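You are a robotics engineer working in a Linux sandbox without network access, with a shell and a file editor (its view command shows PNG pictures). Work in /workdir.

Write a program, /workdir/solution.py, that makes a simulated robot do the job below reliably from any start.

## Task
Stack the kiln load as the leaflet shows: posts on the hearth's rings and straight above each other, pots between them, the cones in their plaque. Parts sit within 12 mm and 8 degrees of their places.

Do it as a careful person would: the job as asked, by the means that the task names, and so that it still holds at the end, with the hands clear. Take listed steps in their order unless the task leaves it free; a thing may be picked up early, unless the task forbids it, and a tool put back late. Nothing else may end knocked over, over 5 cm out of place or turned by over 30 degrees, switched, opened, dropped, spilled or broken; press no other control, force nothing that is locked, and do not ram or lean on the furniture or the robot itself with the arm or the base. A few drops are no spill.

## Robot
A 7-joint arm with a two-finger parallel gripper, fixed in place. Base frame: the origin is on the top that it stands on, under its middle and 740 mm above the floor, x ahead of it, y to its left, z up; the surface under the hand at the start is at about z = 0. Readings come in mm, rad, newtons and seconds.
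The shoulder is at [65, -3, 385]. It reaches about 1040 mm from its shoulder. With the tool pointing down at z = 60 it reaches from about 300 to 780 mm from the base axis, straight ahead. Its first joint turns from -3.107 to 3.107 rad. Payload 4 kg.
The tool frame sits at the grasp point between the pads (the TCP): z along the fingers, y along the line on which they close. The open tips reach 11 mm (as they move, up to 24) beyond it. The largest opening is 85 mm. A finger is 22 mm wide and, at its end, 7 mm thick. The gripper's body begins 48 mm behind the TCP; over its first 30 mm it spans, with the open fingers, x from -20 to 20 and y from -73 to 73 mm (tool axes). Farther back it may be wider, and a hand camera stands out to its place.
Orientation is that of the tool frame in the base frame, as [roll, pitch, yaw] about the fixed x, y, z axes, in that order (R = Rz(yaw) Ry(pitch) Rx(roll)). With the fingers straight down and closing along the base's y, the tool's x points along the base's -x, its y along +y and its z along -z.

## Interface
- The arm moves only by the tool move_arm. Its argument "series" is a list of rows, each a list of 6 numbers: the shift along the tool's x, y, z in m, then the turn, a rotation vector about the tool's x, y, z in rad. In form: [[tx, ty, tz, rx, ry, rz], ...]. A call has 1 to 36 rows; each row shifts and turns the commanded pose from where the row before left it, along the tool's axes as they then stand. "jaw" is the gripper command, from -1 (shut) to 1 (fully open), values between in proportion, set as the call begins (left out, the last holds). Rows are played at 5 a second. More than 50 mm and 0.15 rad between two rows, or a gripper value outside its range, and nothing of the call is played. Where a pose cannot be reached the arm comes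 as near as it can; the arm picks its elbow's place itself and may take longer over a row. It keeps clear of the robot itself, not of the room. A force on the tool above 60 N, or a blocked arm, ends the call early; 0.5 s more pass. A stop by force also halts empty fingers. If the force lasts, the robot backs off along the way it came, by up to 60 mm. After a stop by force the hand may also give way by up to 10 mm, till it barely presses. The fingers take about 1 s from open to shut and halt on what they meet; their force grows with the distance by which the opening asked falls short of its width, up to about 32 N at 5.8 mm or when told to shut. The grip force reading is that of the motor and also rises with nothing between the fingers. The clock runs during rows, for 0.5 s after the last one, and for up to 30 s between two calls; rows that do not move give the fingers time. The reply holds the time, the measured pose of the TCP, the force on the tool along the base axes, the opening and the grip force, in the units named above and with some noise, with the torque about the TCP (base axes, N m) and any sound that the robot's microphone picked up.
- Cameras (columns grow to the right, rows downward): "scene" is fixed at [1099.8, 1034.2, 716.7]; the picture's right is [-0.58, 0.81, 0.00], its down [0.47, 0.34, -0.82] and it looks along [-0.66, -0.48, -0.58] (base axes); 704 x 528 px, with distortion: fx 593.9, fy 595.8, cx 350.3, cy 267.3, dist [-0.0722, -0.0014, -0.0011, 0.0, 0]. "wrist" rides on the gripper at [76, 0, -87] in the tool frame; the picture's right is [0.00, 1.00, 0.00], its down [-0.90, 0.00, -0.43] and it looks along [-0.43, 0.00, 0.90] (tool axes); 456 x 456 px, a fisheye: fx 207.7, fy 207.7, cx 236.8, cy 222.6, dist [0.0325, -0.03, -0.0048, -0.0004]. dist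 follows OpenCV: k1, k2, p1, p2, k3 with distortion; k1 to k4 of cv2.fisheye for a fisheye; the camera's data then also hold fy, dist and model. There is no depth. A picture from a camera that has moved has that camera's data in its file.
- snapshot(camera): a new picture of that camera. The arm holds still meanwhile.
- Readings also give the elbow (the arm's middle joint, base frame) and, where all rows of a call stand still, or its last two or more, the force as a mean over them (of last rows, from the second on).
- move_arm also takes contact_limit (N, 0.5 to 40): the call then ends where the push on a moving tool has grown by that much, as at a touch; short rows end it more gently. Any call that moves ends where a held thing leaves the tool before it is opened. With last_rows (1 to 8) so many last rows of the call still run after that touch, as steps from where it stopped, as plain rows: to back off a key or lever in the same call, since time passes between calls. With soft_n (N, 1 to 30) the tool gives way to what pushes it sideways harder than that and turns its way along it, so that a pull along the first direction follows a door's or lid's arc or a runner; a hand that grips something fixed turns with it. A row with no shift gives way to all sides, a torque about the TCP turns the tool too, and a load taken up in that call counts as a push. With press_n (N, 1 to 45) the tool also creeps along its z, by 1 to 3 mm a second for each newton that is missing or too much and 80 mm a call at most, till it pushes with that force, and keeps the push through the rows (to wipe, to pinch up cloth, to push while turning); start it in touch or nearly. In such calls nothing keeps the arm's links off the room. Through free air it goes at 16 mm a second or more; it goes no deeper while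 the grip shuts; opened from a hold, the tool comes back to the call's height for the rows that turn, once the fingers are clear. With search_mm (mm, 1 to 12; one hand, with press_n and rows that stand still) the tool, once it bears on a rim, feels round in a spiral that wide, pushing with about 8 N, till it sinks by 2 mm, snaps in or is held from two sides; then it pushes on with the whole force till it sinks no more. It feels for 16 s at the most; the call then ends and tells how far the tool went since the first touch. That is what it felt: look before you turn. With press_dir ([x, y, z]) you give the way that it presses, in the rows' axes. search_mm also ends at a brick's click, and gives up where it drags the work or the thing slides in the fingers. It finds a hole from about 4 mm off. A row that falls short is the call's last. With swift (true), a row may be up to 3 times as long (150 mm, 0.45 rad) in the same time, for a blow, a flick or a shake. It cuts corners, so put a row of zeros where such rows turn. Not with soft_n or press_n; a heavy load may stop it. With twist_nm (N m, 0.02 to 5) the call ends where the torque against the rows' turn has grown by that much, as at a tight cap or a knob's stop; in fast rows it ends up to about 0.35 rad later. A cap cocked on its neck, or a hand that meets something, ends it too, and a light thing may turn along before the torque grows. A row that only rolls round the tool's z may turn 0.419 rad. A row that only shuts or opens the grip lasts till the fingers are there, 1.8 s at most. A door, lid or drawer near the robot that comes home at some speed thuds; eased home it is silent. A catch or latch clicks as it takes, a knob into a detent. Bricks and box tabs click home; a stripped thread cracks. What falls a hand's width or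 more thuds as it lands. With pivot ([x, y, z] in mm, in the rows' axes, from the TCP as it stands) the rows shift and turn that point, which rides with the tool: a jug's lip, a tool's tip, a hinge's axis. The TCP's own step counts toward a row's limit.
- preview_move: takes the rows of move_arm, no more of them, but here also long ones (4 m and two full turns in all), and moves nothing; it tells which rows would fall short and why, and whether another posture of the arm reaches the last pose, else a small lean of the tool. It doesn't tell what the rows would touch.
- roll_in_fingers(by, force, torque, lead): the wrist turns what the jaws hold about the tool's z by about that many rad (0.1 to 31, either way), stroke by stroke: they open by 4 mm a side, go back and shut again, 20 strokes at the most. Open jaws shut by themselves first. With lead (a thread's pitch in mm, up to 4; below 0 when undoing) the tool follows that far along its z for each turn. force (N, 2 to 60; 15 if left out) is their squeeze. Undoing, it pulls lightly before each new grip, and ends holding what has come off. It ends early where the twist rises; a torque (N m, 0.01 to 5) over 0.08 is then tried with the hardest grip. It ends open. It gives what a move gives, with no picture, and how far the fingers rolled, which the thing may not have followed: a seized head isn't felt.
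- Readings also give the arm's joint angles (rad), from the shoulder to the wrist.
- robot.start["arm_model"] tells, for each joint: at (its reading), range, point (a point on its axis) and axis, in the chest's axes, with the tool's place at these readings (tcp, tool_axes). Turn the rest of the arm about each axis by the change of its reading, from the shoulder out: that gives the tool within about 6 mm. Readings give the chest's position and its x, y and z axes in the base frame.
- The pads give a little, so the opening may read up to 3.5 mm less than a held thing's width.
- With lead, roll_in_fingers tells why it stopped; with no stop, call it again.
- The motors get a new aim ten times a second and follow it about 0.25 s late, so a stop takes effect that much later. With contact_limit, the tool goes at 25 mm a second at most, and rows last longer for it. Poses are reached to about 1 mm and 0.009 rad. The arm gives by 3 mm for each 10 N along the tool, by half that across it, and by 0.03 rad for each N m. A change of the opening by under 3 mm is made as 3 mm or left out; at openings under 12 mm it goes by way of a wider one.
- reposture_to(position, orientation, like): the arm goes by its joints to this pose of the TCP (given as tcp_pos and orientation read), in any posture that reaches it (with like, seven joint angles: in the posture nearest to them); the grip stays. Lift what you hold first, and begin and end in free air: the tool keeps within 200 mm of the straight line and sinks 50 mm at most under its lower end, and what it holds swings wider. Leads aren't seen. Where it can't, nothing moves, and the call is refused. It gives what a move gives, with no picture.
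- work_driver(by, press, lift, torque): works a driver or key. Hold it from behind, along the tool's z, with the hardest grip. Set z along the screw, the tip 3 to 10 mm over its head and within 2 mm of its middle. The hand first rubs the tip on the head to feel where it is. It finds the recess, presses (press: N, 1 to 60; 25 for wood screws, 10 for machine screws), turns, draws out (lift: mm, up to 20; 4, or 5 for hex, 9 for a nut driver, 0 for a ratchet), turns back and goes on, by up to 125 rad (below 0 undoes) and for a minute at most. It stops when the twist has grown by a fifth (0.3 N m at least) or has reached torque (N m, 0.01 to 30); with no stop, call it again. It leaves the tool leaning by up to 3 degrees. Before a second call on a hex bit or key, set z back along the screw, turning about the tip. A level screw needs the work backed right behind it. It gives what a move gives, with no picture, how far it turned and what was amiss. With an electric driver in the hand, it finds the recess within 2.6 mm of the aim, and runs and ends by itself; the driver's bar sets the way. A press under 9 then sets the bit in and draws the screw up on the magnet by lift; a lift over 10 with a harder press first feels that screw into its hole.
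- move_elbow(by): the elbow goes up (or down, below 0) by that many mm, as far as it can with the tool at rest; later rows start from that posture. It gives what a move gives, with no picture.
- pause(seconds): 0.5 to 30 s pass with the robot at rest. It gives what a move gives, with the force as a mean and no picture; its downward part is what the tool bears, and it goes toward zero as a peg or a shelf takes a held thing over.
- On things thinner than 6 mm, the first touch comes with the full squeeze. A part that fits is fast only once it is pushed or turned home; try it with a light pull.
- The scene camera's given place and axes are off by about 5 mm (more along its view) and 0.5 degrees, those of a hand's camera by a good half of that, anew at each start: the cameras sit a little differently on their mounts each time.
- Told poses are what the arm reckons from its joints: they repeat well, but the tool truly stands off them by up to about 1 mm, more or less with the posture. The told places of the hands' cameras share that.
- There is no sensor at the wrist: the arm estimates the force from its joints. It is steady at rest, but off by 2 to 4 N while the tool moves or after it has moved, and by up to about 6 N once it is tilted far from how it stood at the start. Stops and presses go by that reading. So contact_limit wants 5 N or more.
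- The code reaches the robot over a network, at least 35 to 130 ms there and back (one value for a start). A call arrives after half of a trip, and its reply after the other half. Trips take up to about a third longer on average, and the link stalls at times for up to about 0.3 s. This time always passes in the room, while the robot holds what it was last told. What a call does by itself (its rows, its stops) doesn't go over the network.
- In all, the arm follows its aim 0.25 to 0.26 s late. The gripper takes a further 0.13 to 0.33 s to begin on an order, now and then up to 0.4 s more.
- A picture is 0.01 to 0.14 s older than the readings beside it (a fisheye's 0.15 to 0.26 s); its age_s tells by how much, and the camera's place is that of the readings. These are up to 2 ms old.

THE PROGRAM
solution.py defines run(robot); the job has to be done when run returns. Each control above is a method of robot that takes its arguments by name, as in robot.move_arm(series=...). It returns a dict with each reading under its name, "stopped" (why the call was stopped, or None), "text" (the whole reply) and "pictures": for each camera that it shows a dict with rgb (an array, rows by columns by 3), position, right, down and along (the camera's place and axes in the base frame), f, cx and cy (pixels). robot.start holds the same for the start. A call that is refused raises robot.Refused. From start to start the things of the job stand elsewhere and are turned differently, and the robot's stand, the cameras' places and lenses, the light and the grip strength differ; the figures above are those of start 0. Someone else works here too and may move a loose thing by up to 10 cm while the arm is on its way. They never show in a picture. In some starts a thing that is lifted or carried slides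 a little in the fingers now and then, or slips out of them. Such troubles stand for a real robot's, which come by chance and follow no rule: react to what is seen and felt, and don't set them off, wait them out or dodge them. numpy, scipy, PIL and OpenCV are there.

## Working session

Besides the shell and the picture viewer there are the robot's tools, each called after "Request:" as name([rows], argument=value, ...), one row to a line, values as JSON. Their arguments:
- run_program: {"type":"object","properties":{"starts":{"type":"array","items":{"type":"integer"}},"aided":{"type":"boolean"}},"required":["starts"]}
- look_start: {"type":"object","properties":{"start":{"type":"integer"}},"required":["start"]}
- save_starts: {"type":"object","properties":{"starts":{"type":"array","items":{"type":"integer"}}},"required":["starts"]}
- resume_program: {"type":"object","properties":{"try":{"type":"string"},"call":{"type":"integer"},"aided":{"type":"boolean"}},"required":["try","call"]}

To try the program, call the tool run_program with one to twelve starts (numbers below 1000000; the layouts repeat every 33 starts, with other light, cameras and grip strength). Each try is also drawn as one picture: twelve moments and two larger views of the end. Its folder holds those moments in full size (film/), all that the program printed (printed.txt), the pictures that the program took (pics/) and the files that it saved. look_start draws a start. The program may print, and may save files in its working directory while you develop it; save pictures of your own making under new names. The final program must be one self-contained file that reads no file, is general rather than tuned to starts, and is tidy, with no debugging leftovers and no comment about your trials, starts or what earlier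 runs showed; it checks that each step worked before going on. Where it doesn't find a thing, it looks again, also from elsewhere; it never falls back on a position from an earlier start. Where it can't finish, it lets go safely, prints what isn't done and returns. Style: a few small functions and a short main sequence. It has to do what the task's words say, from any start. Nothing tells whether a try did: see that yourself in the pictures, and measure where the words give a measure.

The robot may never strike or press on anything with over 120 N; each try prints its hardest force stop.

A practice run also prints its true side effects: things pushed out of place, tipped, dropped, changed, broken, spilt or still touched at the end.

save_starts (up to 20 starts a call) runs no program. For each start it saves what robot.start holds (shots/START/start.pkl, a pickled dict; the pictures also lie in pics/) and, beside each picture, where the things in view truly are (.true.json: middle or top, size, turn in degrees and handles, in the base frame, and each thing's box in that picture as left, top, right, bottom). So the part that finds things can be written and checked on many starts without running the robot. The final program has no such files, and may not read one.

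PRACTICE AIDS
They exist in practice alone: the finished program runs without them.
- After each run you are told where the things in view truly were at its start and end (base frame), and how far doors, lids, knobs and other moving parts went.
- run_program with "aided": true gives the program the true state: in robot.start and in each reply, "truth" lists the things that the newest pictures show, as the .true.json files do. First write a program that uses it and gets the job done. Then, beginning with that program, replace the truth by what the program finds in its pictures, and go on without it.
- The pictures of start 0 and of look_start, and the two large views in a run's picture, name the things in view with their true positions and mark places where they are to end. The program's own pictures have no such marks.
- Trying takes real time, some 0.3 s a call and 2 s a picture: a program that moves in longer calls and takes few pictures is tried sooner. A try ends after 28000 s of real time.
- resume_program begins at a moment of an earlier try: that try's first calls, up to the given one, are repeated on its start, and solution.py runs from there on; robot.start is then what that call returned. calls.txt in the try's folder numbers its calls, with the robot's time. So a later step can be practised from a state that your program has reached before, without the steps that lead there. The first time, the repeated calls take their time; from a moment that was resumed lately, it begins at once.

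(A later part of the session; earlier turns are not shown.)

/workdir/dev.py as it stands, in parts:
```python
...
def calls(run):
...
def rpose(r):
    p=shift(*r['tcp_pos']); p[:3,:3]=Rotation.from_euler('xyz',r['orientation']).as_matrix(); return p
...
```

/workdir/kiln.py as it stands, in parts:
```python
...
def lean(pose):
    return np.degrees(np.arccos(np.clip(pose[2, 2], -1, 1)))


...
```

Request:
run_program(starts=[2000,2001,2002,2003,2004,2005,2006,2007,2008,2009,2010,2011], aided=false)

```text
start 2000: the program ran to its end; ended at 846 s after 454 calls; force stops 0; side effects: none; picture: runs/024_start2000/film.png
truly, at the start (base frame, mm): tall kiln post middle [591.0, 337.0, 42.0], turned 57.0 degrees; sake cup middle [663.0, 325.0, 35.0], turned 180.0 degrees; tall kiln post middle [598.0, 400.0, 42.0], turned -180.0 degrees; sake cup middle [663.0, 407.0, 35.0], turned -180.0 degrees; tall kiln post middle [598.0, 475.0, 42.0], turned -180.0 degrees; sake cup middle [725.0, 517.0, 35.0], turned -79.0 degrees; round kiln shelf middle [800.0, 380.0, 56.0], turned -180.0 degrees; short kiln post middle [302.0, 325.0, 32.0], turned 180.0 degrees; sauce dish middle [229.0, 316.0, 26.0], turned -118.0 degrees; short kiln post middle [305.0, 420.0, 32.0], turned 163.0 degrees; sauce dish middle [234.0, 466.0, 26.0], turned 115.0 degrees; short kiln post middle [302.0, 475.0, 32.0], turned -180.0 degrees; sauce dish middle [138.0, 606.0, 26.0], turned -134.0 degrees; round kiln shelf middle [100.0, 380.0, 56.0], turned -180.0 degrees; bud vase middle [712.0, 612.0, 43.0], turned 83.0 degrees; bud vase middle [592.0, 602.0, 43.0], turned -171.0 degrees
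truly, at the end (base frame, mm): sake cup middle [405.0, 375.0, 71.0], turned 115.0 degrees; tall kiln post middle [393.0, 435.0, 78.0], turned -179.0 degrees; round kiln shelf middle [452.0, 402.0, 112.0], turned -168.0 degrees; short kiln post middle [394.0, 436.0, 136.0], turned 165.0 degrees; sauce dish middle [405.0, 376.0, 130.0], turned -178.0 degrees; round kiln shelf middle [450.0, 403.0, 160.0], turned 24.0 degrees; bud vase middle [405.0, 377.0, 195.0], turned 144.0 degrees; bud vase middle [497.0, 377.0, 195.0], turned 174.0 degrees; cone plaque middle [452.0, 445.0, 172.0], turned 179.0 degrees; yellow witness cone middle [488.0, 446.0, 204.0], turned 180.0 degrees; orange witness cone middle [452.0, 448.0, 204.0], turned -180.0 degrees; purple witness cone middle [413.0, 444.0, 204.0], turned -60.0 degrees; kiln hearth middle [450.0, 400.0, 30.0], turned -180.0 degrees; kiln ware board middle [450.0, 450.0, 26.0], turned -180.0 degrees; kiln leaflet middle [520.0, 121.0, 133.0], turned -177.0 degrees
Looking again: the plaque is not where it was.
The kiln load is stacked.

start 2001: the program ran to its end; ended at 741 s after 403 calls; force stops 0; side effects: none; picture: runs/024_start2001/film.png
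truly, at the start (base frame, mm): tall kiln post middle [598.0, 325.0, 42.0], turned -180.0 degrees; sake cup middle [654.0, 308.0, 35.0], turned 0.0 degrees; tall kiln post middle [598.0, 400.0, 42.0], turned -180.0 degrees; sake cup middle [663.0, 407.0, 35.0], turned 180.0 degrees; tall kiln post middle [598.0, 475.0, 42.0], turned -180.0 degrees; sake cup middle [663.0, 489.0, 35.0], turned -180.0 degrees; round kiln shelf middle [800.0, 380.0, 56.0], turned -180.0 degrees; short kiln post middle [302.0, 325.0, 32.0], turned 180.0 degrees; sauce dish middle [237.0, 325.0, 26.0], turned 180.0 degrees; short kiln post middle [312.0, 388.0, 32.0], turned -26.0 degrees; sauce dish middle [217.0, 412.0, 26.0], turned -35.0 degrees; short kiln post middle [308.0, 466.0, 32.0], turned -174.0 degrees; sauce dish middle [101.0, 592.0, 26.0], turned 1.0 degrees; round kiln shelf middle [100.0, 380.0, 56.0], turned -180.0 degrees; bud vase middle [824.0, 514.0, 43.0], turned -154.0 degrees; bud vase middle [654.0, 577.0, 43.0], turned 97.0 degrees
truly, at the end (base frame, mm): sake cup middle [404.0, 374.0, 71.0], turned 120.0 degrees; tall kiln post middle [393.0, 435.0, 78.0], turned -166.0 degrees; round kiln shelf middle [447.0, 401.0, 112.0], turned -163.0 degrees; short kiln post middle [393.0, 434.0, 136.0], turned 150.0 degrees; sauce dish middle [406.0, 374.0, 130.0], turned 165.0 degrees; round kiln shelf middle [450.0, 400.0, 160.0], turned 24.0 degrees; bud vase middle [404.0, 376.0, 195.0], turned -79.0 degrees; bud vase middle [495.0, 373.0, 195.0], turned 82.0 degrees; cone plaque middle [451.0, 444.0, 172.0], turned 180.0 degrees; yellow witness cone middle [488.0, 448.0, 204.0], turned 180.0 degrees; orange witness cone middle [452.0, 449.0, 204.0], turned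 180.0 degrees; purple witness cone middle [415.0, 449.0, 204.0], turned -179.0 degrees; kiln hearth middle [450.0, 400.0, 30.0], turned -180.0 degrees; kiln ware board middle [450.0, 450.0, 26.0], turned -180.0 degrees; kiln leaflet middle [480.0, 109.0, 133.0], turned -166.0 degrees
The kiln load is stacked.

start 2002: the program ran to its end; ended at 748 s after 405 calls; force stops 0; side effects: none; picture: runs/024_start2002/film.png
truly, at the start (base frame, mm): tall kiln post middle [598.0, 325.0, 42.0], turned -180.0 degrees; sake cup middle [663.0, 325.0, 35.0], turned 180.0 degrees; tall kiln post middle [598.0, 400.0, 42.0], turned -180.0 degrees; sake cup middle [663.0, 407.0, 35.0], turned -180.0 degrees; tall kiln post middle [598.0, 475.0, 42.0], turned -180.0 degrees; sake cup middle [692.0, 512.0, 35.0], turned 97.0 degrees; round kiln shelf middle [800.0, 380.0, 56.0], turned -180.0 degrees; short kiln post middle [302.0, 325.0, 32.0], turned 180.0 degrees; sauce dish middle [218.0, 294.0, 26.0], turned 3.0 degrees; short kiln post middle [302.0, 400.0, 32.0], turned 180.0 degrees; sauce dish middle [330.0, 629.0, 20.0], turned 172.0 degrees; short kiln post middle [302.0, 475.0, 32.0], turned -180.0 degrees; sauce dish middle [414.0, 596.0, 26.0], turned -22.0 degrees; round kiln shelf middle [100.0, 380.0, 56.0], turned -180.0 degrees; bud vase middle [688.0, 590.0, 43.0], turned 165.0 degrees; bud vase middle [751.0, 583.0, 43.0], turned -93.0 degrees
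truly, at the end (base frame, mm): sake cup middle [404.0, 373.0, 71.0], turned 120.0 degrees; tall kiln post middle [393.0, 434.0, 78.0], turned -180.0 degrees; round kiln shelf middle [449.0, 401.0, 112.0], turned -168.0 degrees; short kiln post middle [393.0, 433.0, 136.0], turned 150.0 degrees; sauce dish middle [403.0, 375.0, 130.0], turned -169.0 degrees; round kiln shelf middle [451.0, 399.0, 160.0], turned 23.0 degrees; bud vase middle [495.0, 373.0, 195.0], turned 179.0 degrees; bud vase middle [404.0, 374.0, 195.0], turned -33.0 degrees; cone plaque middle [450.0, 443.0, 172.0], turned 180.0 degrees; yellow witness cone middle [485.0, 446.0, 204.0], turned 179.0 degrees; orange witness cone middle [449.0, 445.0, 204.0], turned -180.0 degrees; purple witness cone middle [413.0, 445.0, 204.0], turned -180.0 degrees; kiln hearth middle [450.0, 400.0, 30.0], turned -180.0 degrees; kiln ware board middle [450.0, 450.0, 26.0], turned -180.0 degrees; kiln leaflet middle [389.0, 121.0, 133.0], turned 171.0 degrees
The kiln load is stacked.

start 2003: the program ran to its end; ended at 735 s after 405 calls; force stops 0; side effects: none; picture: runs/024_start2003/film.png
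truly, at the start (base frame, mm): tall kiln post middle [598.0, 310.0, 42.0], turned -77.0 degrees; sake cup middle [665.0, 314.0, 35.0], turned 139.0 degrees; tall kiln post middle [598.0, 400.0, 42.0], turned -180.0 degrees; sake cup middle [663.0, 407.0, 35.0], turned -180.0 degrees; tall kiln post middle [598.0, 475.0, 42.0], turned -180.0 degrees; sake cup middle [776.0, 514.0, 35.0], turned -142.0 degrees; round kiln shelf middle [800.0, 380.0, 56.0], turned -180.0 degrees; short kiln post middle [302.0, 325.0, 32.0], turned 180.0 degrees; sauce dish middle [237.0, 325.0, 26.0], turned -180.0 degrees; short kiln post middle [302.0, 400.0, 32.0], turned 180.0 degrees; sauce dish middle [237.0, 407.0, 26.0], turned -180.0 degrees; short kiln post middle [302.0, 475.0, 32.0], turned -180.0 degrees; sauce dish middle [448.0, 584.0, 26.0], turned 79.0 degrees; round kiln shelf middle [100.0, 380.0, 56.0], turned -180.0 degrees; bud vase middle [774.0, 585.0, 43.0], turned -175.0 degrees; bud vase middle [668.0, 593.0, 43.0], turned -48.0 degrees
truly, at the end (base frame, mm): sake cup middle [451.0, 453.0, 71.0], turned 123.0 degrees; tall kiln post middle [509.0, 434.0, 78.0], turned -180.0 degrees; sake cup middle [405.0, 372.0, 71.0], turned 120.0 degrees; tall kiln post middle [393.0, 434.0, 78.0], turned -165.0 degrees; round kiln shelf middle [450.0, 399.0, 112.0], turned -169.0 degrees; short kiln post middle [393.0, 434.0, 136.0], turned 150.0 degrees; sauce dish middle [405.0, 373.0, 130.0], turned 63.0 degrees; round kiln shelf middle [451.0, 398.0, 160.0], turned 24.0 degrees; bud vase middle [404.0, 374.0, 195.0], turned -101.0 degrees; bud vase middle [495.0, 373.0, 195.0], turned -47.0 degrees; cone plaque middle [450.0, 443.0, 172.0], turned -180.0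 degrees; yellow witness cone middle [486.0, 447.0, 204.0], turned 179.0 degrees; orange witness cone middle [449.0, 446.0, 204.0], turned -180.0 degrees; purple witness cone middle [414.0, 446.0, 204.0], turned 180.0 degrees; kiln hearth middle [450.0, 400.0, 30.0], turned -180.0 degrees; kiln ware board middle [450.0, 450.0, 26.0], turned -180.0 degrees
The kiln load is stacked.

start 2004: the program ran to its end; ended at 444 s after 206 calls; force stops 0; side effects: none; picture: runs/024_start2004/film.png
truly, at the start (base frame, mm): tall kiln post middle [608.0, 317.0, 42.0], turned 179.0 degrees; sake cup middle [663.0, 325.0, 35.0], turned 180.0 degrees; tall kiln post middle [598.0, 400.0, 42.0], turned -180.0 degrees; sake cup middle [663.0, 407.0, 35.0], turned -180.0 degrees; tall kiln post middle [598.0, 475.0, 42.0], turned -180.0 degrees; sake cup middle [665.0, 517.0, 35.0], turned -172.0 degrees; round kiln shelf middle [800.0, 380.0, 56.0], turned -180.0 degrees; short kiln post middle [302.0, 325.0, 32.0], turned 180.0 degrees; sauce dish middle [212.0, 369.0, 26.0], turned 173.0 degrees; short kiln post middle [302.0, 400.0, 32.0], turned 180.0 degrees; sauce dish middle [398.0, 598.0, 26.0], turned -22.0 degrees; short kiln post middle [304.0, 460.0, 32.0], turned 96.0 degrees; sauce dish middle [126.0, 628.0, 20.0], turned -27.0 degrees; round kiln shelf middle [100.0, 380.0, 56.0], turned -180.0 degrees; bud vase middle [735.0, 591.0, 43.0], turned 49.0 degrees; bud vase middle [830.0, 585.0, 43.0], turned 34.0 degrees
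truly, at the end (base frame, mm): tall kiln post middle [509.0, 435.0, 78.0], turned -168.0 degrees; round kiln shelf middle [451.0, 400.0, 112.0], turned -169.0 degrees; short kiln post middle [302.0, 325.0, 32.0], turned -180.0 degrees; sauce dish middle [212.0, 369.0, 26.0], turned 173.0 degrees; short kiln post middle [355.0, 321.0, 32.0], turned -173.0 degrees; sauce dish middle [398.0, 598.0, 26.0], turned -22.0 degrees; short kiln post middle [450.0, 334.0, 136.0], turned 81.0 degrees; sauce dish middle [126.0, 629.0, 20.0], turned -27.0 degrees; round kiln shelf middle [100.0, 380.0, 56.0], turned -180.0 degrees; bud vase middle [735.0, 591.0, 43.0], turned 49.0 degrees; bud vase middle [830.0, 585.0, 43.0], turned 34.0 degrees; cone plaque middle [285.0, 565.0, 20.0], turned -180.0 degrees; yellow witness cone middle [65.0, 543.0, 42.0], turned -180.0 degrees; orange witness cone middle [175.0, 543.0, 42.0], turned -180.0 degrees; purple witness cone middle [115.0, 520.0, 42.0], turned -45.0 degrees; kiln leaflet middle [545.0, 132.0, 133.0], turned -178.0 degrees
Looking again: the short post is not where it was.
Looking again: no short post was found that can be brought to its place.
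Looking again: no short post was found that can be brought to its place.
Looking again: no short post was found that can be brought to its place.
Looking again: no short post was found that can be brought to its place.
Not in place: short post, short post, dish, dish, dish, shelf, vase, vase, plaque, yellow cone, orange cone, purple cone.

start 2005: the program ran to its end; ended at 768 s after 410 calls; force stops 0; side effects: none; picture: runs/024_start2005/film.png
truly, at the start (base frame, mm): tall kiln post middle [598.0, 325.0, 42.0], turned -180.0 degrees; sake cup middle [663.0, 325.0, 35.0], turned -180.0 degrees; tall kiln post middle [598.0, 400.0, 42.0], turned -180.0 degrees; sake cup middle [663.0, 407.0, 35.0], turned -180.0 degrees; tall kiln post middle [607.0, 466.0, 42.0], turned -173.0 degrees; sake cup middle [663.0, 489.0, 35.0], turned -180.0 degrees; round kiln shelf middle [800.0, 380.0, 56.0], turned -180.0 degrees; short kiln post middle [293.0, 334.0, 32.0], turned 32.0 degrees; sauce dish middle [230.0, 294.0, 26.0], turned -171.0 degrees; short kiln post middle [311.0, 396.0, 32.0], turned -170.0 degrees; sauce dish middle [140.0, 627.0, 21.0], turned 76.0 degrees; short kiln post middle [302.0, 475.0, 32.0], turned 180.0 degrees; sauce dish middle [213.0, 435.0, 26.0], turned -32.0 degrees; round kiln shelf middle [100.0, 380.0, 56.0], turned -180.0 degrees; bud vase middle [510.0, 605.0, 43.0], turned 180.0 degrees; bud vase middle [813.0, 575.0, 43.0], turned 92.0 degrees
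truly, at the end (base frame, mm): tall kiln post middle [508.0, 435.0, 78.0], turned -180.0 degrees; sake cup middle [405.0, 374.0, 71.0], turned 120.0 degrees; tall kiln post middle [392.0, 434.0, 78.0], turned -158.0 degrees; round kiln shelf middle [447.0, 399.0, 112.0], turned 101.0 degrees; short kiln post middle [392.0, 434.0, 136.0], turned 3.0 degrees; sauce dish middle [402.0, 376.0, 130.0], turned 95.0 degrees; round kiln shelf middle [448.0, 400.0, 160.0], turned 24.0 degrees; bud vase middle [494.0, 374.0, 195.0], turned 165.0 degrees; bud vase middle [404.0, 375.0, 195.0], turned -179.0 degrees; cone plaque middle [449.0, 444.0, 172.0], turned 180.0 degrees; yellow witness cone middle [485.0, 447.0, 204.0], turned 180.0 degrees; orange witness cone middle [449.0, 447.0, 204.0], turned -179.0 degrees; purple witness cone middle [413.0, 447.0, 204.0], turned 180.0 degrees; kiln hearth middle [450.0, 400.0, 30.0], turned -180.0 degrees; kiln ware board middle [450.0, 450.0, 26.0], turned 180.0 degrees; kiln leaflet middle [442.0, 134.0, 133.0], turned 177.0 degrees
The kiln load is stacked.

start 2006: the program ran to its end; ended at 741 s after 407 calls; force stops 0; side effects: none; picture: runs/024_start2006/film.png
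truly, at the start (base frame, mm): tall kiln post middle [585.0, 345.0, 42.0], turned 174.0 degrees; sake cup middle [663.0, 325.0, 35.0], turned -180.0 degrees; tall kiln post middle [592.0, 414.0, 42.0], turned -155.0 degrees; sake cup middle [663.0, 407.0, 35.0], turned -180.0 degrees; tall kiln post middle [598.0, 475.0, 42.0], turned -180.0 degrees; sake cup middle [663.0, 489.0, 35.0], turned -180.0 degrees; round kiln shelf middle [800.0, 380.0, 56.0], turned -180.0 degrees; short kiln post middle [301.0, 338.0, 32.0], turned -39.0 degrees; sauce dish middle [191.0, 286.0, 26.0], turned 140.0 degrees; short kiln post middle [302.0, 400.0, 32.0], turned 180.0 degrees; sauce dish middle [237.0, 407.0, 26.0], turned 180.0 degrees; short kiln post middle [302.0, 475.0, 32.0], turned 180.0 degrees; sauce dish middle [237.0, 489.0, 26.0], turned -180.0 degrees; round kiln shelf middle [100.0, 380.0, 56.0], turned -180.0 degrees; bud vase middle [836.0, 613.0, 43.0], turned -140.0 degrees; bud vase middle [670.0, 590.0, 43.0], turned -141.0 degrees
truly, at the end (base frame, mm): tall kiln post middle [509.0, 434.0, 78.0], turned -170.0 degrees; sake cup middle [405.0, 373.0, 71.0], turned 120.0 degrees; tall kiln post middle [394.0, 433.0, 78.0], turned -166.0 degrees; round kiln shelf middle [448.0, 400.0, 112.0], turned -163.0 degrees; short kiln post middle [393.0, 435.0, 136.0], turned -68.0 degrees; sauce dish middle [405.0, 373.0, 130.0], turned 165.0 degrees; round kiln shelf middle [452.0, 397.0, 160.0], turned 21.0 degrees; bud vase middle [405.0, 375.0, 195.0], turned -64.0 degrees; bud vase middle [496.0, 374.0, 195.0], turned -141.0 degrees; cone plaque middle [450.0, 443.0, 172.0], turned -180.0 degrees; yellow witness cone middle [485.0, 446.0, 204.0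], turned -179.0 degrees; orange witness cone middle [449.0, 445.0, 204.0], turned -179.0 degrees; purple witness cone middle [414.0, 446.0, 204.0], turned 180.0 degrees; kiln hearth middle [450.0, 400.0, 30.0], turned -180.0 degrees; kiln ware board middle [450.0, 450.0, 26.0], turned -180.0 degrees; kiln leaflet middle [486.0, 122.0, 133.0], turned 179.0 degrees
The kiln load is stacked.

start 2007: the program ran to its end; ended at 843 s after 453 calls; force stops 0; side effects: none; picture: runs/024_start2007/film.png
truly, at the start (base frame, mm): tall kiln post middle [548.0, 325.0, 42.0], turned -180.0 degrees; sake cup middle [613.0, 325.0, 35.0], turned 180.0 degrees; tall kiln post middle [548.0, 400.0, 42.0], turned -180.0 degrees; sake cup middle [613.0, 407.0, 35.0], turned -180.0 degrees; tall kiln post middle [548.0, 475.0, 42.0], turned -180.0 degrees; sake cup middle [613.0, 489.0, 35.0], turned -180.0 degrees; round kiln shelf middle [750.0, 380.0, 56.0], turned -180.0 degrees; short kiln post middle [252.0, 325.0, 32.0], turned 180.0 degrees; sauce dish middle [187.0, 325.0, 26.0], turned -180.0 degrees; short kiln post middle [252.0, 400.0, 32.0], turned 180.0 degrees; sauce dish middle [159.0, 460.0, 26.0], turned -59.0 degrees; short kiln post middle [252.0, 475.0, 32.0], turned -180.0 degrees; sauce dish middle [422.0, 575.0, 26.0], turned 147.0 degrees; round kiln shelf middle [50.0, 380.0, 56.0], turned -180.0 degrees; bud vase middle [535.0, 603.0, 43.0], turned 29.0 degrees; bud vase middle [723.0, 595.0, 43.0], turned -118.0 degrees
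truly, at the end (base frame, mm): tall kiln post middle [343.0, 434.0, 78.0], turned -166.0 degrees; sake cup middle [355.0, 374.0, 71.0], turned -134.0 degrees; round kiln shelf middle [401.0, 400.0, 112.0], turned 107.0 degrees; short kiln post middle [342.0, 435.0, 136.0], turned 150.0 degrees; round kiln shelf middle [397.0, 402.0, 160.0], turned 17.0 degrees; bud vase middle [446.0, 374.0, 195.0], turned 15.0 degrees; bud vase middle [354.0, 374.0, 195.0], turned -29.0 degrees; cone plaque middle [400.0, 444.0, 172.0], turned 180.0 degrees; yellow witness cone middle [433.0, 444.0, 204.0], turned -61.0 degrees; orange witness cone middle [399.0, 447.0, 204.0], turned -180.0 degrees; purple witness cone middle [363.0, 447.0, 204.0], turned -180.0 degrees; kiln hearth middle [400.0, 400.0, 30.0], turned -180.0 degrees; kiln ware board middle [400.0, 450.0, 26.0], turned 180.0 degrees; kiln leaflet middle [372.0, 112.0, 133.0], turned -171.0 degrees
Looking again: the cup is not where it was.
The kiln load is stacked.

start 2008: the program ran to its end; ended at 785 s after 405 calls; force stops 0; side effects: none; picture: runs/024_start2008/film.png
truly, at the start (base frame, mm): tall kiln post middle [598.0, 325.0, 42.0], turned -180.0 degrees; sake cup middle [669.0, 308.0, 35.0], turned 110.0 degrees; tall kiln post middle [598.0, 400.0, 42.0], turned -180.0 degrees; sake cup middle [663.0, 407.0, 35.0], turned -180.0 degrees; tall kiln post middle [598.0, 475.0, 42.0], turned -180.0 degrees; sake cup middle [663.0, 489.0, 35.0], turned -180.0 degrees; round kiln shelf middle [800.0, 380.0, 56.0], turned -180.0 degrees; short kiln post middle [302.0, 325.0, 32.0], turned 180.0 degrees; sauce dish middle [237.0, 325.0, 26.0], turned -180.0 degrees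; short kiln post middle [302.0, 400.0, 32.0], turned 180.0 degrees; sauce dish middle [220.0, 417.0, 26.0], turned -111.0 degrees; short kiln post middle [285.0, 494.0, 32.0], turned -125.0 degrees; sauce dish middle [162.0, 598.0, 26.0], turned -177.0 degrees; round kiln shelf middle [100.0, 380.0, 56.0], turned -180.0 degrees; bud vase middle [435.0, 613.0, 43.0], turned 6.0 degrees; bud vase middle [662.0, 581.0, 43.0], turned 4.0 degrees
truly, at the end (base frame, mm): sake cup middle [405.0, 375.0, 71.0], turned 120.0 degrees; tall kiln post middle [392.0, 433.0, 78.0], turned -165.0 degrees; round kiln shelf middle [450.0, 401.0, 112.0], turned 105.0 degrees; short kiln post middle [393.0, 435.0, 136.0], turned 150.0 degrees; sauce dish middle [405.0, 374.0, 130.0], turned 115.0 degrees; round kiln shelf middle [452.0, 401.0, 160.0], turned 24.0 degrees; bud vase middle [496.0, 374.0, 195.0], turned -9.0 degrees; bud vase middle [406.0, 373.0, 195.0], turned 49.0 degrees; cone plaque middle [450.0, 444.0, 172.0], turned 180.0 degrees; yellow witness cone middle [488.0, 443.0, 204.0], turned 60.0 degrees; orange witness cone middle [450.0, 446.0, 204.0], turned -180.0 degrees; purple witness cone middle [416.0, 442.0, 204.0], turned 60.0 degrees; kiln hearth middle [450.0, 400.0, 30.0], turned -180.0 degrees; kiln ware board middle [450.0, 450.0, 26.0], turned 180.0 degrees; kiln leaflet middle [402.0, 132.0, 133.0], turned -171.0 degrees
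The kiln load is stacked.

start 2009: the program ran to its end; ended at 792 s after 428 calls; force stops 0; side effects: none; picture: runs/024_start2009/film.png
truly, at the start (base frame, mm): tall kiln post middle [598.0, 225.0, 42.0], turned -180.0 degrees; sake cup middle [663.0, 225.0, 35.0], turned 180.0 degrees; tall kiln post middle [598.0, 300.0, 42.0], turned -180.0 degrees; sake cup middle [662.0, 291.0, 35.0], turned -11.0 degrees; tall kiln post middle [598.0, 375.0, 42.0], turned -180.0 degrees; sake cup middle [663.0, 389.0, 35.0], turned -180.0 degrees; round kiln shelf middle [800.0, 280.0, 56.0], turned -180.0 degrees; short kiln post middle [302.0, 225.0, 32.0], turned 180.0 degrees; sauce dish middle [213.0, 203.0, 26.0], turned 156.0 degrees; short kiln post middle [302.0, 300.0, 32.0], turned 180.0 degrees; sauce dish middle [214.0, 309.0, 26.0], turned -22.0 degrees; short kiln post middle [302.0, 375.0, 32.0], turned -180.0 degrees; sauce dish middle [237.0, 389.0, 26.0], turned -180.0 degrees; round kiln shelf middle [100.0, 280.0, 56.0], turned -180.0 degrees; bud vase middle [838.0, 450.0, 43.0], turned 84.0 degrees; bud vase middle [696.0, 513.0, 43.0], turned 138.0 degrees
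truly, at the end (base frame, mm): sake cup middle [405.0, 275.0, 71.0], turned -171.0 degrees; tall kiln post middle [392.0, 335.0, 78.0], turned -165.0 degrees; sake cup middle [449.0, 354.0, 71.0], turned 3.0 degrees; round kiln shelf middle [449.0, 301.0, 112.0], turned -160.0 degrees; short kiln post middle [393.0, 334.0, 136.0], turned 165.0 degrees; sauce dish middle [404.0, 276.0, 130.0], turned -82.0 degrees; round kiln shelf middle [448.0, 306.0, 160.0], turned 24.0 degrees; bud vase middle [404.0, 276.0, 195.0], turned 159.0 degrees; bud vase middle [495.0, 273.0, 195.0], turned 153.0 degrees; cone plaque middle [451.0, 345.0, 172.0], turned 0.0 degrees; yellow witness cone middle [488.0, 345.0, 204.0], turned 60.0 degrees; orange witness cone middle [451.0, 349.0, 204.0], turned 180.0 degrees; purple witness cone middle [415.0, 349.0, 204.0], turned -180.0 degrees; kiln hearth middle [450.0, 300.0, 30.0], turned -180.0 degrees; kiln ware board middle [450.0, 350.0, 26.0], turned 180.0 degrees; kiln leaflet middle [479.0, 38.0, 133.0], turned -175.0 degrees
Looking again: the cup is not where it was.
The kiln load is stacked.

start 2010: the program ran to its end; ended at 797 s after 412 calls; force stops 0; side effects: none; picture: runs/024_start2010/film.png
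truly, at the start (base frame, mm): tall kiln post middle [598.0, 325.0, 42.0], turned 180.0 degrees; sake cup middle [663.0, 325.0, 35.0], turned 180.0 degrees; tall kiln post middle [598.0, 400.0, 42.0], turned 180.0 degrees; sake cup middle [663.0, 407.0, 35.0], turned 180.0 degrees; tall kiln post middle [598.0, 475.0, 42.0], turned 180.0 degrees; sake cup middle [663.0, 489.0, 35.0], turned 180.0 degrees; round kiln shelf middle [800.0, 380.0, 56.0], turned 180.0 degrees; short kiln post middle [302.0, 325.0, 32.0], turned 180.0 degrees; sauce dish middle [185.0, 274.0, 21.0], turned -10.0 degrees; short kiln post middle [302.0, 400.0, 32.0], turned 180.0 degrees; sauce dish middle [237.0, 407.0, 26.0], turned 180.0 degrees; short kiln post middle [287.0, 493.0, 32.0], turned 71.0 degrees; sauce dish middle [393.0, 600.0, 26.0], turned 109.0 degrees; round kiln shelf middle [100.0, 380.0, 56.0], turned 180.0 degrees; bud vase middle [751.0, 597.0, 43.0], turned 89.0 degrees; bud vase middle [825.0, 540.0, 43.0], turned 180.0 degrees
truly, at the end (base frame, mm): sake cup middle [403.0, 375.0, 71.0], turned 120.0 degrees; tall kiln post middle [392.0, 434.0, 78.0], turned -165.0 degrees; round kiln shelf middle [450.0, 401.0, 112.0], turned -163.0 degrees; short kiln post middle [392.0, 435.0, 136.0], turned 165.0 degrees; sauce dish middle [405.0, 375.0, 130.0], turned 95.0 degrees; round kiln shelf middle [447.0, 401.0, 160.0], turned 24.0 degrees; bud vase middle [493.0, 375.0, 195.0], turned 149.0 degrees; bud vase middle [404.0, 376.0, 195.0], turned -90.0 degrees; cone plaque middle [450.0, 445.0, 172.0], turned 180.0 degrees; yellow witness cone middle [487.0, 448.0, 204.0], turned 179.0 degrees; orange witness cone middle [450.0, 448.0, 204.0], turned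 -179.0 degrees; purple witness cone middle [415.0, 448.0, 204.0], turned 180.0 degrees; kiln hearth middle [450.0, 400.0, 30.0], turned -180.0 degrees; kiln ware board middle [450.0, 450.0, 26.0], turned -180.0 degrees; kiln leaflet middle [501.0, 157.0, 133.0], turned 176.0 degrees
The kiln load is stacked.

start 2011: the program ran to its end; ended at 860 s after 455 calls; force stops 0; side effects: none; picture: runs/024_start2011/film.png
truly, at the start (base frame, mm): tall kiln post middle [548.0, 275.0, 42.0], turned -180.0 degrees; sake cup middle [673.0, 200.0, 23.0], turned -89.0 degrees; tall kiln post middle [548.0, 350.0, 42.0], turned -180.0 degrees; sake cup middle [613.0, 357.0, 35.0], turned -180.0 degrees; tall kiln post middle [542.0, 407.0, 42.0], turned 81.0 degrees; sake cup middle [613.0, 439.0, 35.0], turned -180.0 degrees; round kiln shelf middle [750.0, 330.0, 56.0], turned -180.0 degrees; short kiln post middle [252.0, 275.0, 32.0], turned 180.0 degrees; sauce dish middle [187.0, 275.0, 26.0], turned -180.0 degrees; short kiln post middle [252.0, 350.0, 32.0], turned 180.0 degrees; sauce dish middle [397.0, 525.0, 26.0], turned -104.0 degrees; short kiln post middle [252.0, 425.0, 32.0], turned -180.0 degrees; sauce dish middle [181.0, 348.0, 26.0], turned 141.0 degrees; round kiln shelf middle [50.0, 330.0, 56.0], turned -180.0 degrees; bud vase middle [757.0, 547.0, 43.0], turned 117.0 degrees; bud vase middle [629.0, 508.0, 43.0], turned 168.0 degrees
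truly, at the end (base frame, mm): sake cup middle [356.0, 325.0, 71.0], turned -60.0 degrees; tall kiln post middle [343.0, 384.0, 78.0], turned -157.0 degrees; round kiln shelf middle [400.0, 351.0, 112.0], turned 100.0 degrees; short kiln post middle [344.0, 384.0, 136.0], turned 150.0 degrees; sauce dish middle [354.0, 327.0, 130.0], turned 66.0 degrees; round kiln shelf middle [405.0, 352.0, 160.0], turned 5.0 degrees; bud vase middle [355.0, 326.0, 195.0], turned -152.0 degrees; bud vase middle [445.0, 323.0, 195.0], turned 157.0 degrees; cone plaque middle [401.0, 395.0, 172.0], turned -180.0 degrees; yellow witness cone middle [436.0, 399.0, 204.0], turned 180.0 degrees; orange witness cone middle [402.0, 400.0, 204.0], turned 180.0 degrees; purple witness cone middle [366.0, 400.0, 204.0], turned 180.0 degrees; kiln hearth middle [400.0, 350.0, 30.0], turned -180.0 degrees; kiln ware board middle [400.0, 400.0, 26.0], turned 180.0 degrees; kiln leaflet middle [372.0, 65.0, 133.0], turned 170.0 degrees
Looking again: the dish is not where it was.
The kiln load is stacked.
```

```bash
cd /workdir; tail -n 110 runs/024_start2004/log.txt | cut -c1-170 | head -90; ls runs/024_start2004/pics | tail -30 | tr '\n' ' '
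```

```text
STEP short post [450.07 334.49 116.  ] 0 3 3
   options 5107 [0, 0, 1]
   from short post [304.21 460.31  12.  ] to [450.07 334.49 116.  ] tilt 0 0 width 26
   picture 158 t 324.1
   refit short post [0.33 0.09 0.  ] 0.0 [0.9  0.89 1.  ] [304.54 460.4   12.  ]
   picture 161 t 327.2
   refit short post [ 0.05 -0.19  0.  ] 0.0 [0.88 0.85 1.  ] [304.6  460.21  12.  ]
   grip 25.7 35.7 [1.8, 0.5, 2.3] [ 0.11 -0.07 -0.42]
   lifted 25.7 [0.19, 0.78, 1.7]
   GAP 1.8 shelf with short post call 169
   touch [0.33 0.11 0.42] [0.0, 0.4, 2.3] True 25.7
   picture 172 t 348.6
   refit short post [1.13 0.26 0.  ] 0.0 [0.89 0.78 1.  ] [451.2  334.76 116.  ]
STEP short post [507.71 434.22 116.  ] 0 2 2
   options 2965 [1, 1, 1]
   from short post [302.21 400.52  12.  ] to [507.71 434.22 116.  ] tilt 0 0 width 26
   picture 176 t 353.7
   refit short post [-0.24  0.42  0.  ] 0.0 [0.88 0.87 1.  ] [301.97 400.94  12.  ]
   picture 179 t 356.8
   refit short post [ 0.4  -0.93  0.  ] 0.0 [0.   0.54 1.  ] [302.37 400.01  12.  ]
TROUBLE the short post is not where it was 179
   picture 184 t 365.1
   picture 188 t 372.2
   picture 192 t 380.0
   picture 196 t 384.7
   refit shelf [ 0.19 -0.15  0.  ] 0.0 [0.78 0.71 3.37] [450.77 400.21 108.  ]
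   refit short post [-0.53 -0.09  0.  ] 0.0 [0.55 0.71 3.  ] [450.67 334.67 116.  ]
      guess shelf standing [100.67 380.84  56.  ] 0 0.91
   found shelf [100.67 380.84  56.  ] 0 0.91
      guess dish standing [398.52 597.86  26.  ] 0 0.93
      guess dish standing [211.79 370.87  26.  ] 0 0.91
      guess dish standing [126.27 629.14  18.94] 29 0.84
   found dish [398.52 597.86  26.  ] 0 0.93
   found dish [211.79 370.87  26.  ] 0 0.91
   found dish [126.27 629.14  18.94] 29 0.84
      guess vase standing [829.59 584.47  43.  ] 0 0.93
      guess vase standing [734.76 590.64  43.  ] 0 0.89
   found vase [829.59 584.47  43.  ] 0 0.93
   found vase [734.76 590.64  43.  ] 0 0.89
      guess yellow cone standing [ 65.05 541.08  42.  ] 0 0.64
   found yellow cone [ 65.05 541.08  42.  ] 0 0.64
      guess orange cone standing [175.04 540.63  42.  ] 0 0.7
   found orange cone [175.04 540.63  42.  ] 0 0.7
      guess purple cone standing [116.44 522.64  42.  ] 0 0.75
   found purple cone [116.44 522.64  42.  ] 0 0.75
      guess plaque standing [285.31 565.95  20.  ] 0 0.74
   found plaque [285.31 565.95  20.  ] 0 0.74
      guess short post standing [302.2  325.85  32.  ] 0 0.81
      guess short post standing [354.52 322.18  32.  ] 0 0.4
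      guess short post lying [342.03 203.    14.71] 75 0.41
      guess short post lying [183.43 630.09  17.93] 93 0.37
      guess short post lying [205.   631.64  15.02] 83 0.39
      guess short post lying [782.43 404.16  64.87] 102 0.48
      guess short post lying [782.59 362.72  64.57] 101 0.38
   found short post [302.2  325.85  32.  ] 0 0.81
   refit shelf [-0.01 -0.01  0.  ] 0.0 [0.78 0.71 3.37] [450.77 400.2  108.  ]
   refit short post [-0.53 -0.09  0.  ] 0.0 [0.55 0.71 3.  ] [450.67 334.67 116.  ]
      guess shelf standing [100.67 380.84  56.  ] 0 0.91
   found shelf [100.67 380.84  56.  ] 0 0.91
      guess dish standing [398.52 597.86  26.  ] 0 0.93
      guess dish standing [211.79 370.87  26.  ] 0 0.91
      guess dish standing [126.27 629.14  18.94] 29 0.84
   found dish [398.52 597.86  26.  ] 0 0.93
   found dish [211.79 370.87  26.  ] 0 0.91
   found dish [126.27 629.14  18.94] 29 0.84
      guess vase standing [829.59 584.47  43.  ] 0 0.93
      guess vase standing [734.76 590.64  43.  ] 0 0.89
   found vase [829.59 584.47  43.  ] 0 0.93
   found vase [734.76 590.64  43.  ] 0 0.89
      guess yellow cone standing [ 65.05 541.08  42.  ] 0 0.64
   found yellow cone [ 65.05 541.08  42.  ] 0 0.64
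      guess orange cone standing [175.04 540.63  42.  ] 0 0.7
   found orange cone [175.04 540.63  42.  ] 0 0.7
      guess purple cone standing [116.44 522.64  42.  ] 0 0.75
   found purple cone [116.44 522.64  42.  ] 0 0.75
      guess plaque standing [285.31 565.95  20.  ] 0 0.74
   found plaque [285.31 565.95  20.  ] 0 0.74
      guess short post standing [302.2  325.85  32.  ] 0 0.81
      guess short post standing [354.52 322.18  32.  ] 0 0.4
      guess short post lying [342.03 203.    14.71] 75 0.41
      guess short post lying [183.43 630.09  17.93] 93 0.37
      guess short post lying [205.   631.64  15.02] 83 0.39
      guess short post lying [782.43 404.16  64.87] 102 0.48
      guess short post lying [782.59 362.72  64.57] 101 0.38
   found short post [302.2  325.85  32.  ] 0 0.81
STEP short post [507.71 434.22 116.  ] 0 1 1
   options 1683 [4, 5, 5]
   options 1444 [4, 4, 4]
   options 1235 [30, 30, 31]
   options 726 [6, 6, 7]
138_wrist.json 138_wrist.png 141_wrist.json 141_wrist.png 155_wrist.json 155_wrist.png 159_wrist.json 159_wrist.png 163_wrist.json 163_wrist.png 185_wrist.json 185_wrist.png 190_wrist.json 190_wrist.png 193_wrist.json 193_wrist.png 205_wrist.json 205_wrist.png 209_wrist.json 209_wrist.png 213_wrist.json 213_wrist.png 218_wrist.json 218_wrist.png 222_wrist.json 222_wrist.png 227_wrist.json 227_wrist.png 231_wrist.json 231_wrist.png 
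```

```bash
cd /workdir; python tmp/stats.py 024 | cut -c1-170; grep -h GAP runs/024*/log.txt | awk '{$NF=""; $2=""; print}' | sort | uniq -c; sed -n 1,60p dev.py
```

```text
024_start2000 TROUBLE the plaque is not where it was 331
024_start2004 TROUBLE the short post is not where it was 179
024_start2004 TROUBLE no short post was found that can be brought to its place 198
024_start2004 TROUBLE no short post was found that can be brought to its place 200
024_start2004 TROUBLE no short post was found that can be brought to its place 202
024_start2004 TROUBLE no short post was found that can be brought to its place 204
024_start2007 TROUBLE the cup is not where it was 97
024_start2009 TROUBLE the cup is not where it was 79
024_start2011 TROUBLE the dish is not where it was 238
cup hover 38 q [0.95 0.95] 2011 0.97 shift [2.6 2.5 2. ] 2000 1.1
cup near 38 q [-0.06  0.  ] 2009 0.96 shift [0.8 0.8 0.8] 2011 0.3
cup placed 36 q [0.94 0.94] 2004 0.96 shift [2.  2.  1.9] 2002 1.0
dish hover 34 q [0.91 0.94] 2001 0.96 shift [2.6 2.6 2.4] 2011 1.1
dish near 34 q [-0.04  0.81] 2011 0.94 shift [2.4 2.1 1.5] 2010 0.3
dish placed 33 q [0.94 0.94] 2006 0.96 shift [2.4 1.8 1.6] 2010 1.0
orange cone hover 11 q [0.75 0.76] 2001 0.78 shift [1.6 1.5 1.4] 2006 1.0
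orange cone near 11 q [0.8  0.81] 2003 0.83 shift [1.3 0.8 0.6] 2001 0.5
orange cone placed 11 q [0.53 0.61] 2001 0.68 shift [2.4 1.9 1.7] 2000 0.8
plaque hover 12 q [0.87 0.91] 2006 0.93 shift [1.6 1.5 1.4] 2001 1.0
plaque near 12 q [0.   0.88] 2000 0.92 shift [2.  0.5 0.5] 2000 0.2
plaque placed 11 q [0.83 0.86] 2009 0.88 shift [1.8 1.5 1.5] 2011 0.7
purple cone hover 11 q [0.74 0.76] 2000 0.77 shift [3.2 1.8 1.3] 2000 1.1
purple cone near 11 q [0.81 0.81] 2008 0.83 shift [0.7 0.6 0.6] 2006 0.4
purple cone placed 11 q [0.65 0.67] 2008 0.71 shift [2.5 1.7 1.6] 2011 1.1
shelf hover 23 q [0.67 0.76] 2009 0.86 shift [3.8 3.  2.9] 2007 1.6
shelf near 1 q [0.82] 2011 0.82 shift [0.9] 2011 0.9
shelf placed 25 q [0.82 0.83] 2006 0.9 shift [8.9 7.7 5.6] 2011 2.0
short post hover 35 q [0.77 0.78] 2007 0.87 shift [1.2 1.1 1. ] 2002 0.7
short post near 35 q [0.   0.66] 2004 0.84 shift [1.3 1.  0.6] 2009 0.3
short post placed 34 q [0.69 0.8 ] 2010 0.89 shift [1.9 1.8 1.7] 2000 0.9
tall post hover 36 q [0.85 0.86] 2003 0.92 shift [2.  1.4 1.4] 2001 0.9
tall post near 36 q [0.79 0.79] 2003 0.89 shift [0.6 0.6 0.6] 2004 0.3
tall post placed 36 q [0.73 0.74] 2011 0.78 shift [2.  1.9 1.9] 2006 0.9
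vase hover 22 q [0.91 0.93] 2008 0.96 shift [1.5 1.5 1.4] 2000 0.7
vase near 22 q [0.93 0.94] 2008 0.96 shift [1.7 0.8 0.7] 2001 0.6
vase placed 22 q [0.89 0.94] 2009 0.96 shift [2.9 2.4 2.3] 2001 1.2
yellow cone hover 11 q [0.74 0.75] 2000 0.78 shift [3.  2.4 2. ] 2007 1.6
yellow cone near 11 q [0.8  0.81] 2011 0.82 shift [1.1 1.  0.9] 2005 0.6
yellow cone placed 11 q [0.6  0.62] 2001 0.69 shift [2.6 1.8 1.7] 2011 1.4
cup 36 touch [-0.02  0.74  0.98  1.18 12.74] 024_start2007 grip [45.8 46.1 47.6 47.7]
dish 33 touch [-0.08  0.68  1.28  1.28  1.35] 024_start2010 grip [47.9 47.9 49.1 49.8]
orange cone 11 touch [0.2 0.3 0.5 0.7 0.8] 024_start2006 grip [17.1 17.1 17.2 17.6]
plaque 11 touch [-0.09  0.51  0.71  0.71  3.01] 024_start2011 grip [33.8  33.85 34.   34.1 ]
purple cone 11 touch [0.1 0.4 0.6 0.7 0.8] 024_start2007 grip [17.1 17.1 17.2 17.3]
shelf 25 touch [-4.84 -4.04 -3.44 -3.24 -2.54] 024_start2005 grip [ 8.    9.76 19.9  24.4 ]
short post 34 touch [-0.28  0.55  1.22  2.22  5.92] 024_start2007 grip [25.5 25.5 25.6 26.1]
tall post 36 touch [-0.12  0.52  1.12  3.12  3.22] 024_start2004 grip [25.5  25.5  25.75 26.1 ]
vase 22 touch [-0.45  0.32  1.18  2.12  3.09] 024_start2007 grip [25.2  25.2  25.55 26.1 ]
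yellow cone 24 touch [-0.5  3.7  9.5  9.7  9.9] 024_start2000 grip [17.1 17.1 17.2 17.3]
     11 GAP  plaque with orange cone call 
     11 GAP  plaque with purple cone call 
     24 GAP  plaque with yellow cone call 
     33 GAP  shelf with dish call 
     11 GAP  shelf with plaque call 
     34 GAP  shelf with short post call 
from kiln import *
import lib,json,pickle,time
from lib import save
np.set_printoptions(precision=2,suppress=True,linewidth=200)
ALL=[0]+list(range(2,33))+[34]
def tool_of(pic):
    t=shift(*pic['position']); t[:3,:3]=np.transpose([pic['right'],pic['down'],pic['along']])
    m=shift(76,0,-87); m[:3,:3]=np.transpose([[0,1,0],unit(np.array([-.9,0,-.43])),unit(np.array([-.43,0,.9]))])
    return t@inv(m)
def mkview(pic,cam=None,opening=85):
    v=View(pic,cam or Camera(),tool_of(pic),opening); v.rgb=pic['rgb']; return v
def pv(run,n,cam=None,opening=85): return mkview(lib.loadpic(f'runs/{run}/pics/{n:03d}_wrist.png'),cam,opening)
def draw(v,things,s=2,mask=True,gamma=1):
    im=cv2.resize(v.rgb,None,fx=s,fy=s,interpolation=cv2.INTER_CUBIC); im=(255*(im/255.)**gamma).astype(np.uint8)
    if mask:
        cs,_=cv2.findContours(cv2.resize((v.clear>.5).astype(np.uint8),None,fx=s,fy=s),cv2.RETR_LIST,cv2.CHAIN_APPROX_NONE); cv2.drawContours(im,cs,-1,(255,0,255))
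    for t in things:
        for p in outline(t,v)[1]: cv2.circle(im,[int(round(x)) for x in (p+.5)*s-.5],1 if s>1.5 else 0,(0,255,255),-1)
    return im
def crop(v,things,n=200,pad=1.3,gamma=1):
    px=v.project(apply(things[0].pose,things[0].kind.rings.reshape(-1,3))); m=(px.max(0)+px.min(0))/2; s=n/np.ptp(px,axis=0).max()/pad
    im=cv2.warpAffine(v.rgb,np.array([[s,0,n/2-s*m[0]],[0,s,n/2-s*m[1]]]),(n,n),flags=cv2.INTER_CUBIC); im=(255*(im/255.)**gamma).astype(np.uint8)
    for t in things:
        for p in outline(t,v)[1]: cv2.circle(im,[int(round(x)) for x in (p-m)*s+n/2],0 if n<250 else 1,(0,255,255),-1)
    return im
def sheet(name,ims,cols):
    H=max(i.shape[0] for i in ims);W=max(i.shape[1] for i in ims)
    ims=[cv2.copyMakeBorder(i,0,H-i.shape[0],0,W-i.shape[1],0) for i in ims]
    while len(ims)%cols: ims.append(ims[0]*0)
    save(name,np.vstack([np.hstack(ims[i:i+cols]) for i in range(0,len(ims),cols)]))
def text(im,t): cv2.putText(im,str(t),(3,13),0,.45,(0,0,0),3); cv2.putText(im,str(t),(3,13),0,.45,(255,255,0),1); return im
import glob,os
def calls(run):
    f=open(f'/workdir/runs/{run}/calls.pkl','rb'); out=[]; files=sorted(glob.glob(f'/workdir/runs/{run}/pics/*.png'),key=lambda p:int(os.path.basename(p).split('_')[0]))
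    while 1:
        try: out.append(pickle.load(f))
        except EOFError: break
    for name,kw,r in out:
        for c,p in r['pictures'].items():
            k=next(x for x in files if x.endswith(c+'.png')); files.remove(k); p['rgb']=cv2.imread(k)[:,:,::-1].copy(); p['file']=os.path.basename(k)
    return out
def rpose(r):
    p=shift(*r['tcp_pos']); p[:3,:3]=Rotation.from_euler('xyz',r['orientation']).as_matrix(); return p
def wviews(cs,cam):
    vs=[]
    for n,kw,r0 in cs:
        if 'tcp_pos' in r0: r=r0
        if 'wrist' in r0['pictures']:
            p=r0['pictures']['wrist']; v=View(p,cam,rpose(r),r['gripper_width']); v.rgb=p['rgb']; v.file=p['file']; v.reading=r; vs.append(v)
    return vs
NAMES={'tall kiln post':TALL,'short kiln post':SHORT,'sake cup':CUP,'sauce dish':DISH,'round kiln shelf':SHELF,'bud vase':VASE}
def true_things(s): return [(NAMES[t['name']],np.array(t['centre']),t['tilt']) for t in lib.truth(s)]
def setup(run,n=5):
    cs=calls(run); cam=Camera(); vs=wviews(cs,cam); v=mkview(cs[0][2]['pictures']['scene']); res=[]
    H=find_hearth(v); H.pose=max((H.pose@turn('z',k) for k in (0,120,240)),key=lambda p:p[:2,1]@(p[:2,3]-[60,0]))
    adjust([H],vs[:n],freedom(HEARTH),camera_freedom=np.array([3,3,3,.006,.006,.006]),reaches=(12,10,8,6,4,3,2,2))
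    g=apply(H.pose,[(x,y,0) for x in range(-420,421,20) for y in range(-100,200,20)])
    cam.cast=np.median(np.vstack([sample(v.tints,v.project(g))[v.shows(v.project(g))] for v in vs[:n]]),0)-BOARD_TINT
    return cs,vs,H,v
def wire(im,v,t,s,col=(0,255,255)):
```

```bash
cd /workdir; cat > tmp/q.py <<'EOF'
from dev import *
cs=calls('024_start2004')
for i in range(176,len(cs)):
    n,kw,r=cs[i]
    if 'tcp_pos' in r: print(i,n,len(kw.get('series',[])),r['tcp_pos'],np.round(r['joint angles'],2),round(180-lean(rpose(r))),r['stopped'])
    else: print(i,n)
EOF
python tmp/q.py; sed -n 60,120p dev.py
```

```text
176 snapshot
177 move_arm 3 [302.2, 400.6, 134.5] [ 1.01  0.74 -0.03  1.77  0.03  0.64  1.3 ] 0 None
178 move_arm 5 [302.1, 400.7, 89.6] [ 1.01  0.83 -0.03  1.78  0.04  0.54  1.29] 0 None
179 snapshot
180 move_arm 8 [301.8, 401.3, 174.4] [ 1.01  0.66 -0.03  1.74  0.03  0.74  1.3 ] 0 None
181 reposture_to 0 [261.0, 401.1, 223.3] [ 1.1   0.54 -0.    1.78  0.    0.82  0.94] 0 None
182 reposture_to 0 [220.0, 401.2, 271.9] [ 1.18  0.44 -0.01  1.77  0.    0.94  0.56] 0 None
183 move_arm 3 [220.0, 401.3, 271.9] [ 1.18  0.44 -0.01  1.77  0.    0.94  0.56] 0 None
184 snapshot
185 reposture_to 0 [305.4, 476.4, 272.0] [ 1.1   0.65  0.01  1.38 -0.01  1.12 -0.12] 0 None
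186 reposture_to 0 [390.6, 550.4, 271.5] [ 1.03  0.92  0.    0.84 -0.    1.38 -0.85] 0 None
187 move_arm 3 [390.6, 550.7, 272.0] [ 1.03  0.92  0.    0.84 -0.    1.38 -0.85] 0 None
188 snapshot
189 reposture_to 0 [420.2, 466.3, 272.4] [ 0.9   0.77 -0.01  1.15  0.01  1.22 -0.04] 0 None
190 reposture_to 0 [450.5, 381.1, 272.2] [ 0.75  0.67 -0.04  1.34  0.02  1.13  0.78] 0 None
191 move_arm 3 [450.4, 381.3, 272.1] [ 0.75  0.67 -0.04  1.34  0.02  1.13  0.78] 0 None
192 snapshot
193 reposture_to 0 [555.2, 395.7, 271.4] [ 0.65  0.79 -0.01  1.11 -0.02  1.12  0.52] 7 None
194 reposture_to 0 [660.4, 410.7, 271.6] [ 0.58  0.95  0.01  0.82 -0.07  1.13  0.24] 15 None
195 move_arm 3 [660.0, 410.8, 272.1] [ 0.58  0.94  0.02  0.82 -0.07  1.13  0.24] 15 None
196 snapshot
197 move_arm 6 [659.7, 411.3, 390.0] [ 0.58  0.94  0.02  0.45 -0.07  1.5   0.21] 15 None
198 reposture_to 0 [616.6, 381.6, 367.3] [ 0.6   1.14  0.04  0.04 -0.04  1.96 -0.04] 0 None
199 move_arm 4 [616.0, 380.5, 370.6] [ 0.6   1.15  0.04  0.02 -0.04  1.97 -0.04] 0 None
200 move_arm 5 [615.9, 380.5, 371.0] [ 0.6   1.15  0.04  0.02 -0.04  1.97 -0.04] 0 None
201 move_arm 4 [615.6, 380.4, 374.3] [ 0.6   1.14  0.04  0.02 -0.04  1.97 -0.04] 0 None
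202 move_arm 5 [615.5, 380.4, 374.3] [ 0.6   1.14  0.04  0.02 -0.04  1.97 -0.04] 0 None
203 move_arm 4 [614.9, 380.0, 377.3] [ 0.6   1.14  0.04  0.02 -0.04  1.98 -0.04] 0 None
204 move_arm 5 [614.9, 380.0, 377.1] [ 0.6   1.14  0.04  0.02 -0.04  1.98 -0.04] 0 None
205 move_arm 4 [614.3, 379.6, 380.0] [ 0.6   1.13  0.04  0.02 -0.04  1.98 -0.04] 1 None
206 move_arm 5 [614.3, 379.6, 379.9] [ 0.6   1.13  0.04  0.02 -0.04  1.98 -0.04] 1 None
def wire(im,v,t,s,col=(0,255,255)):
    R=t.kind.rings; L=[np.r_[r,r[:1]] for r in R]+[R[:,i] for i in range(0,R.shape[1],max(1,R.shape[1]//4))]
    for l in L:
        P=np.vstack([np.linspace(a,b,12) for a,b in zip(l,l[1:])]); cv2.polylines(im,[((v.project(apply(t.pose,P))+.5)*s).astype(np.int32)],0,col)
    return im
class Replay:
    class Refused(Exception): pass
    def __init__(s,run): s.cs=calls(run); s.start=s.cs[0][2]; s.count=0
    def __getattr__(s,name):
        def call(**kw):
            s.count+=1
            while s.cs[s.count][0]!=name: s.count+=1
            return s.cs[s.count][2]
        return call
```

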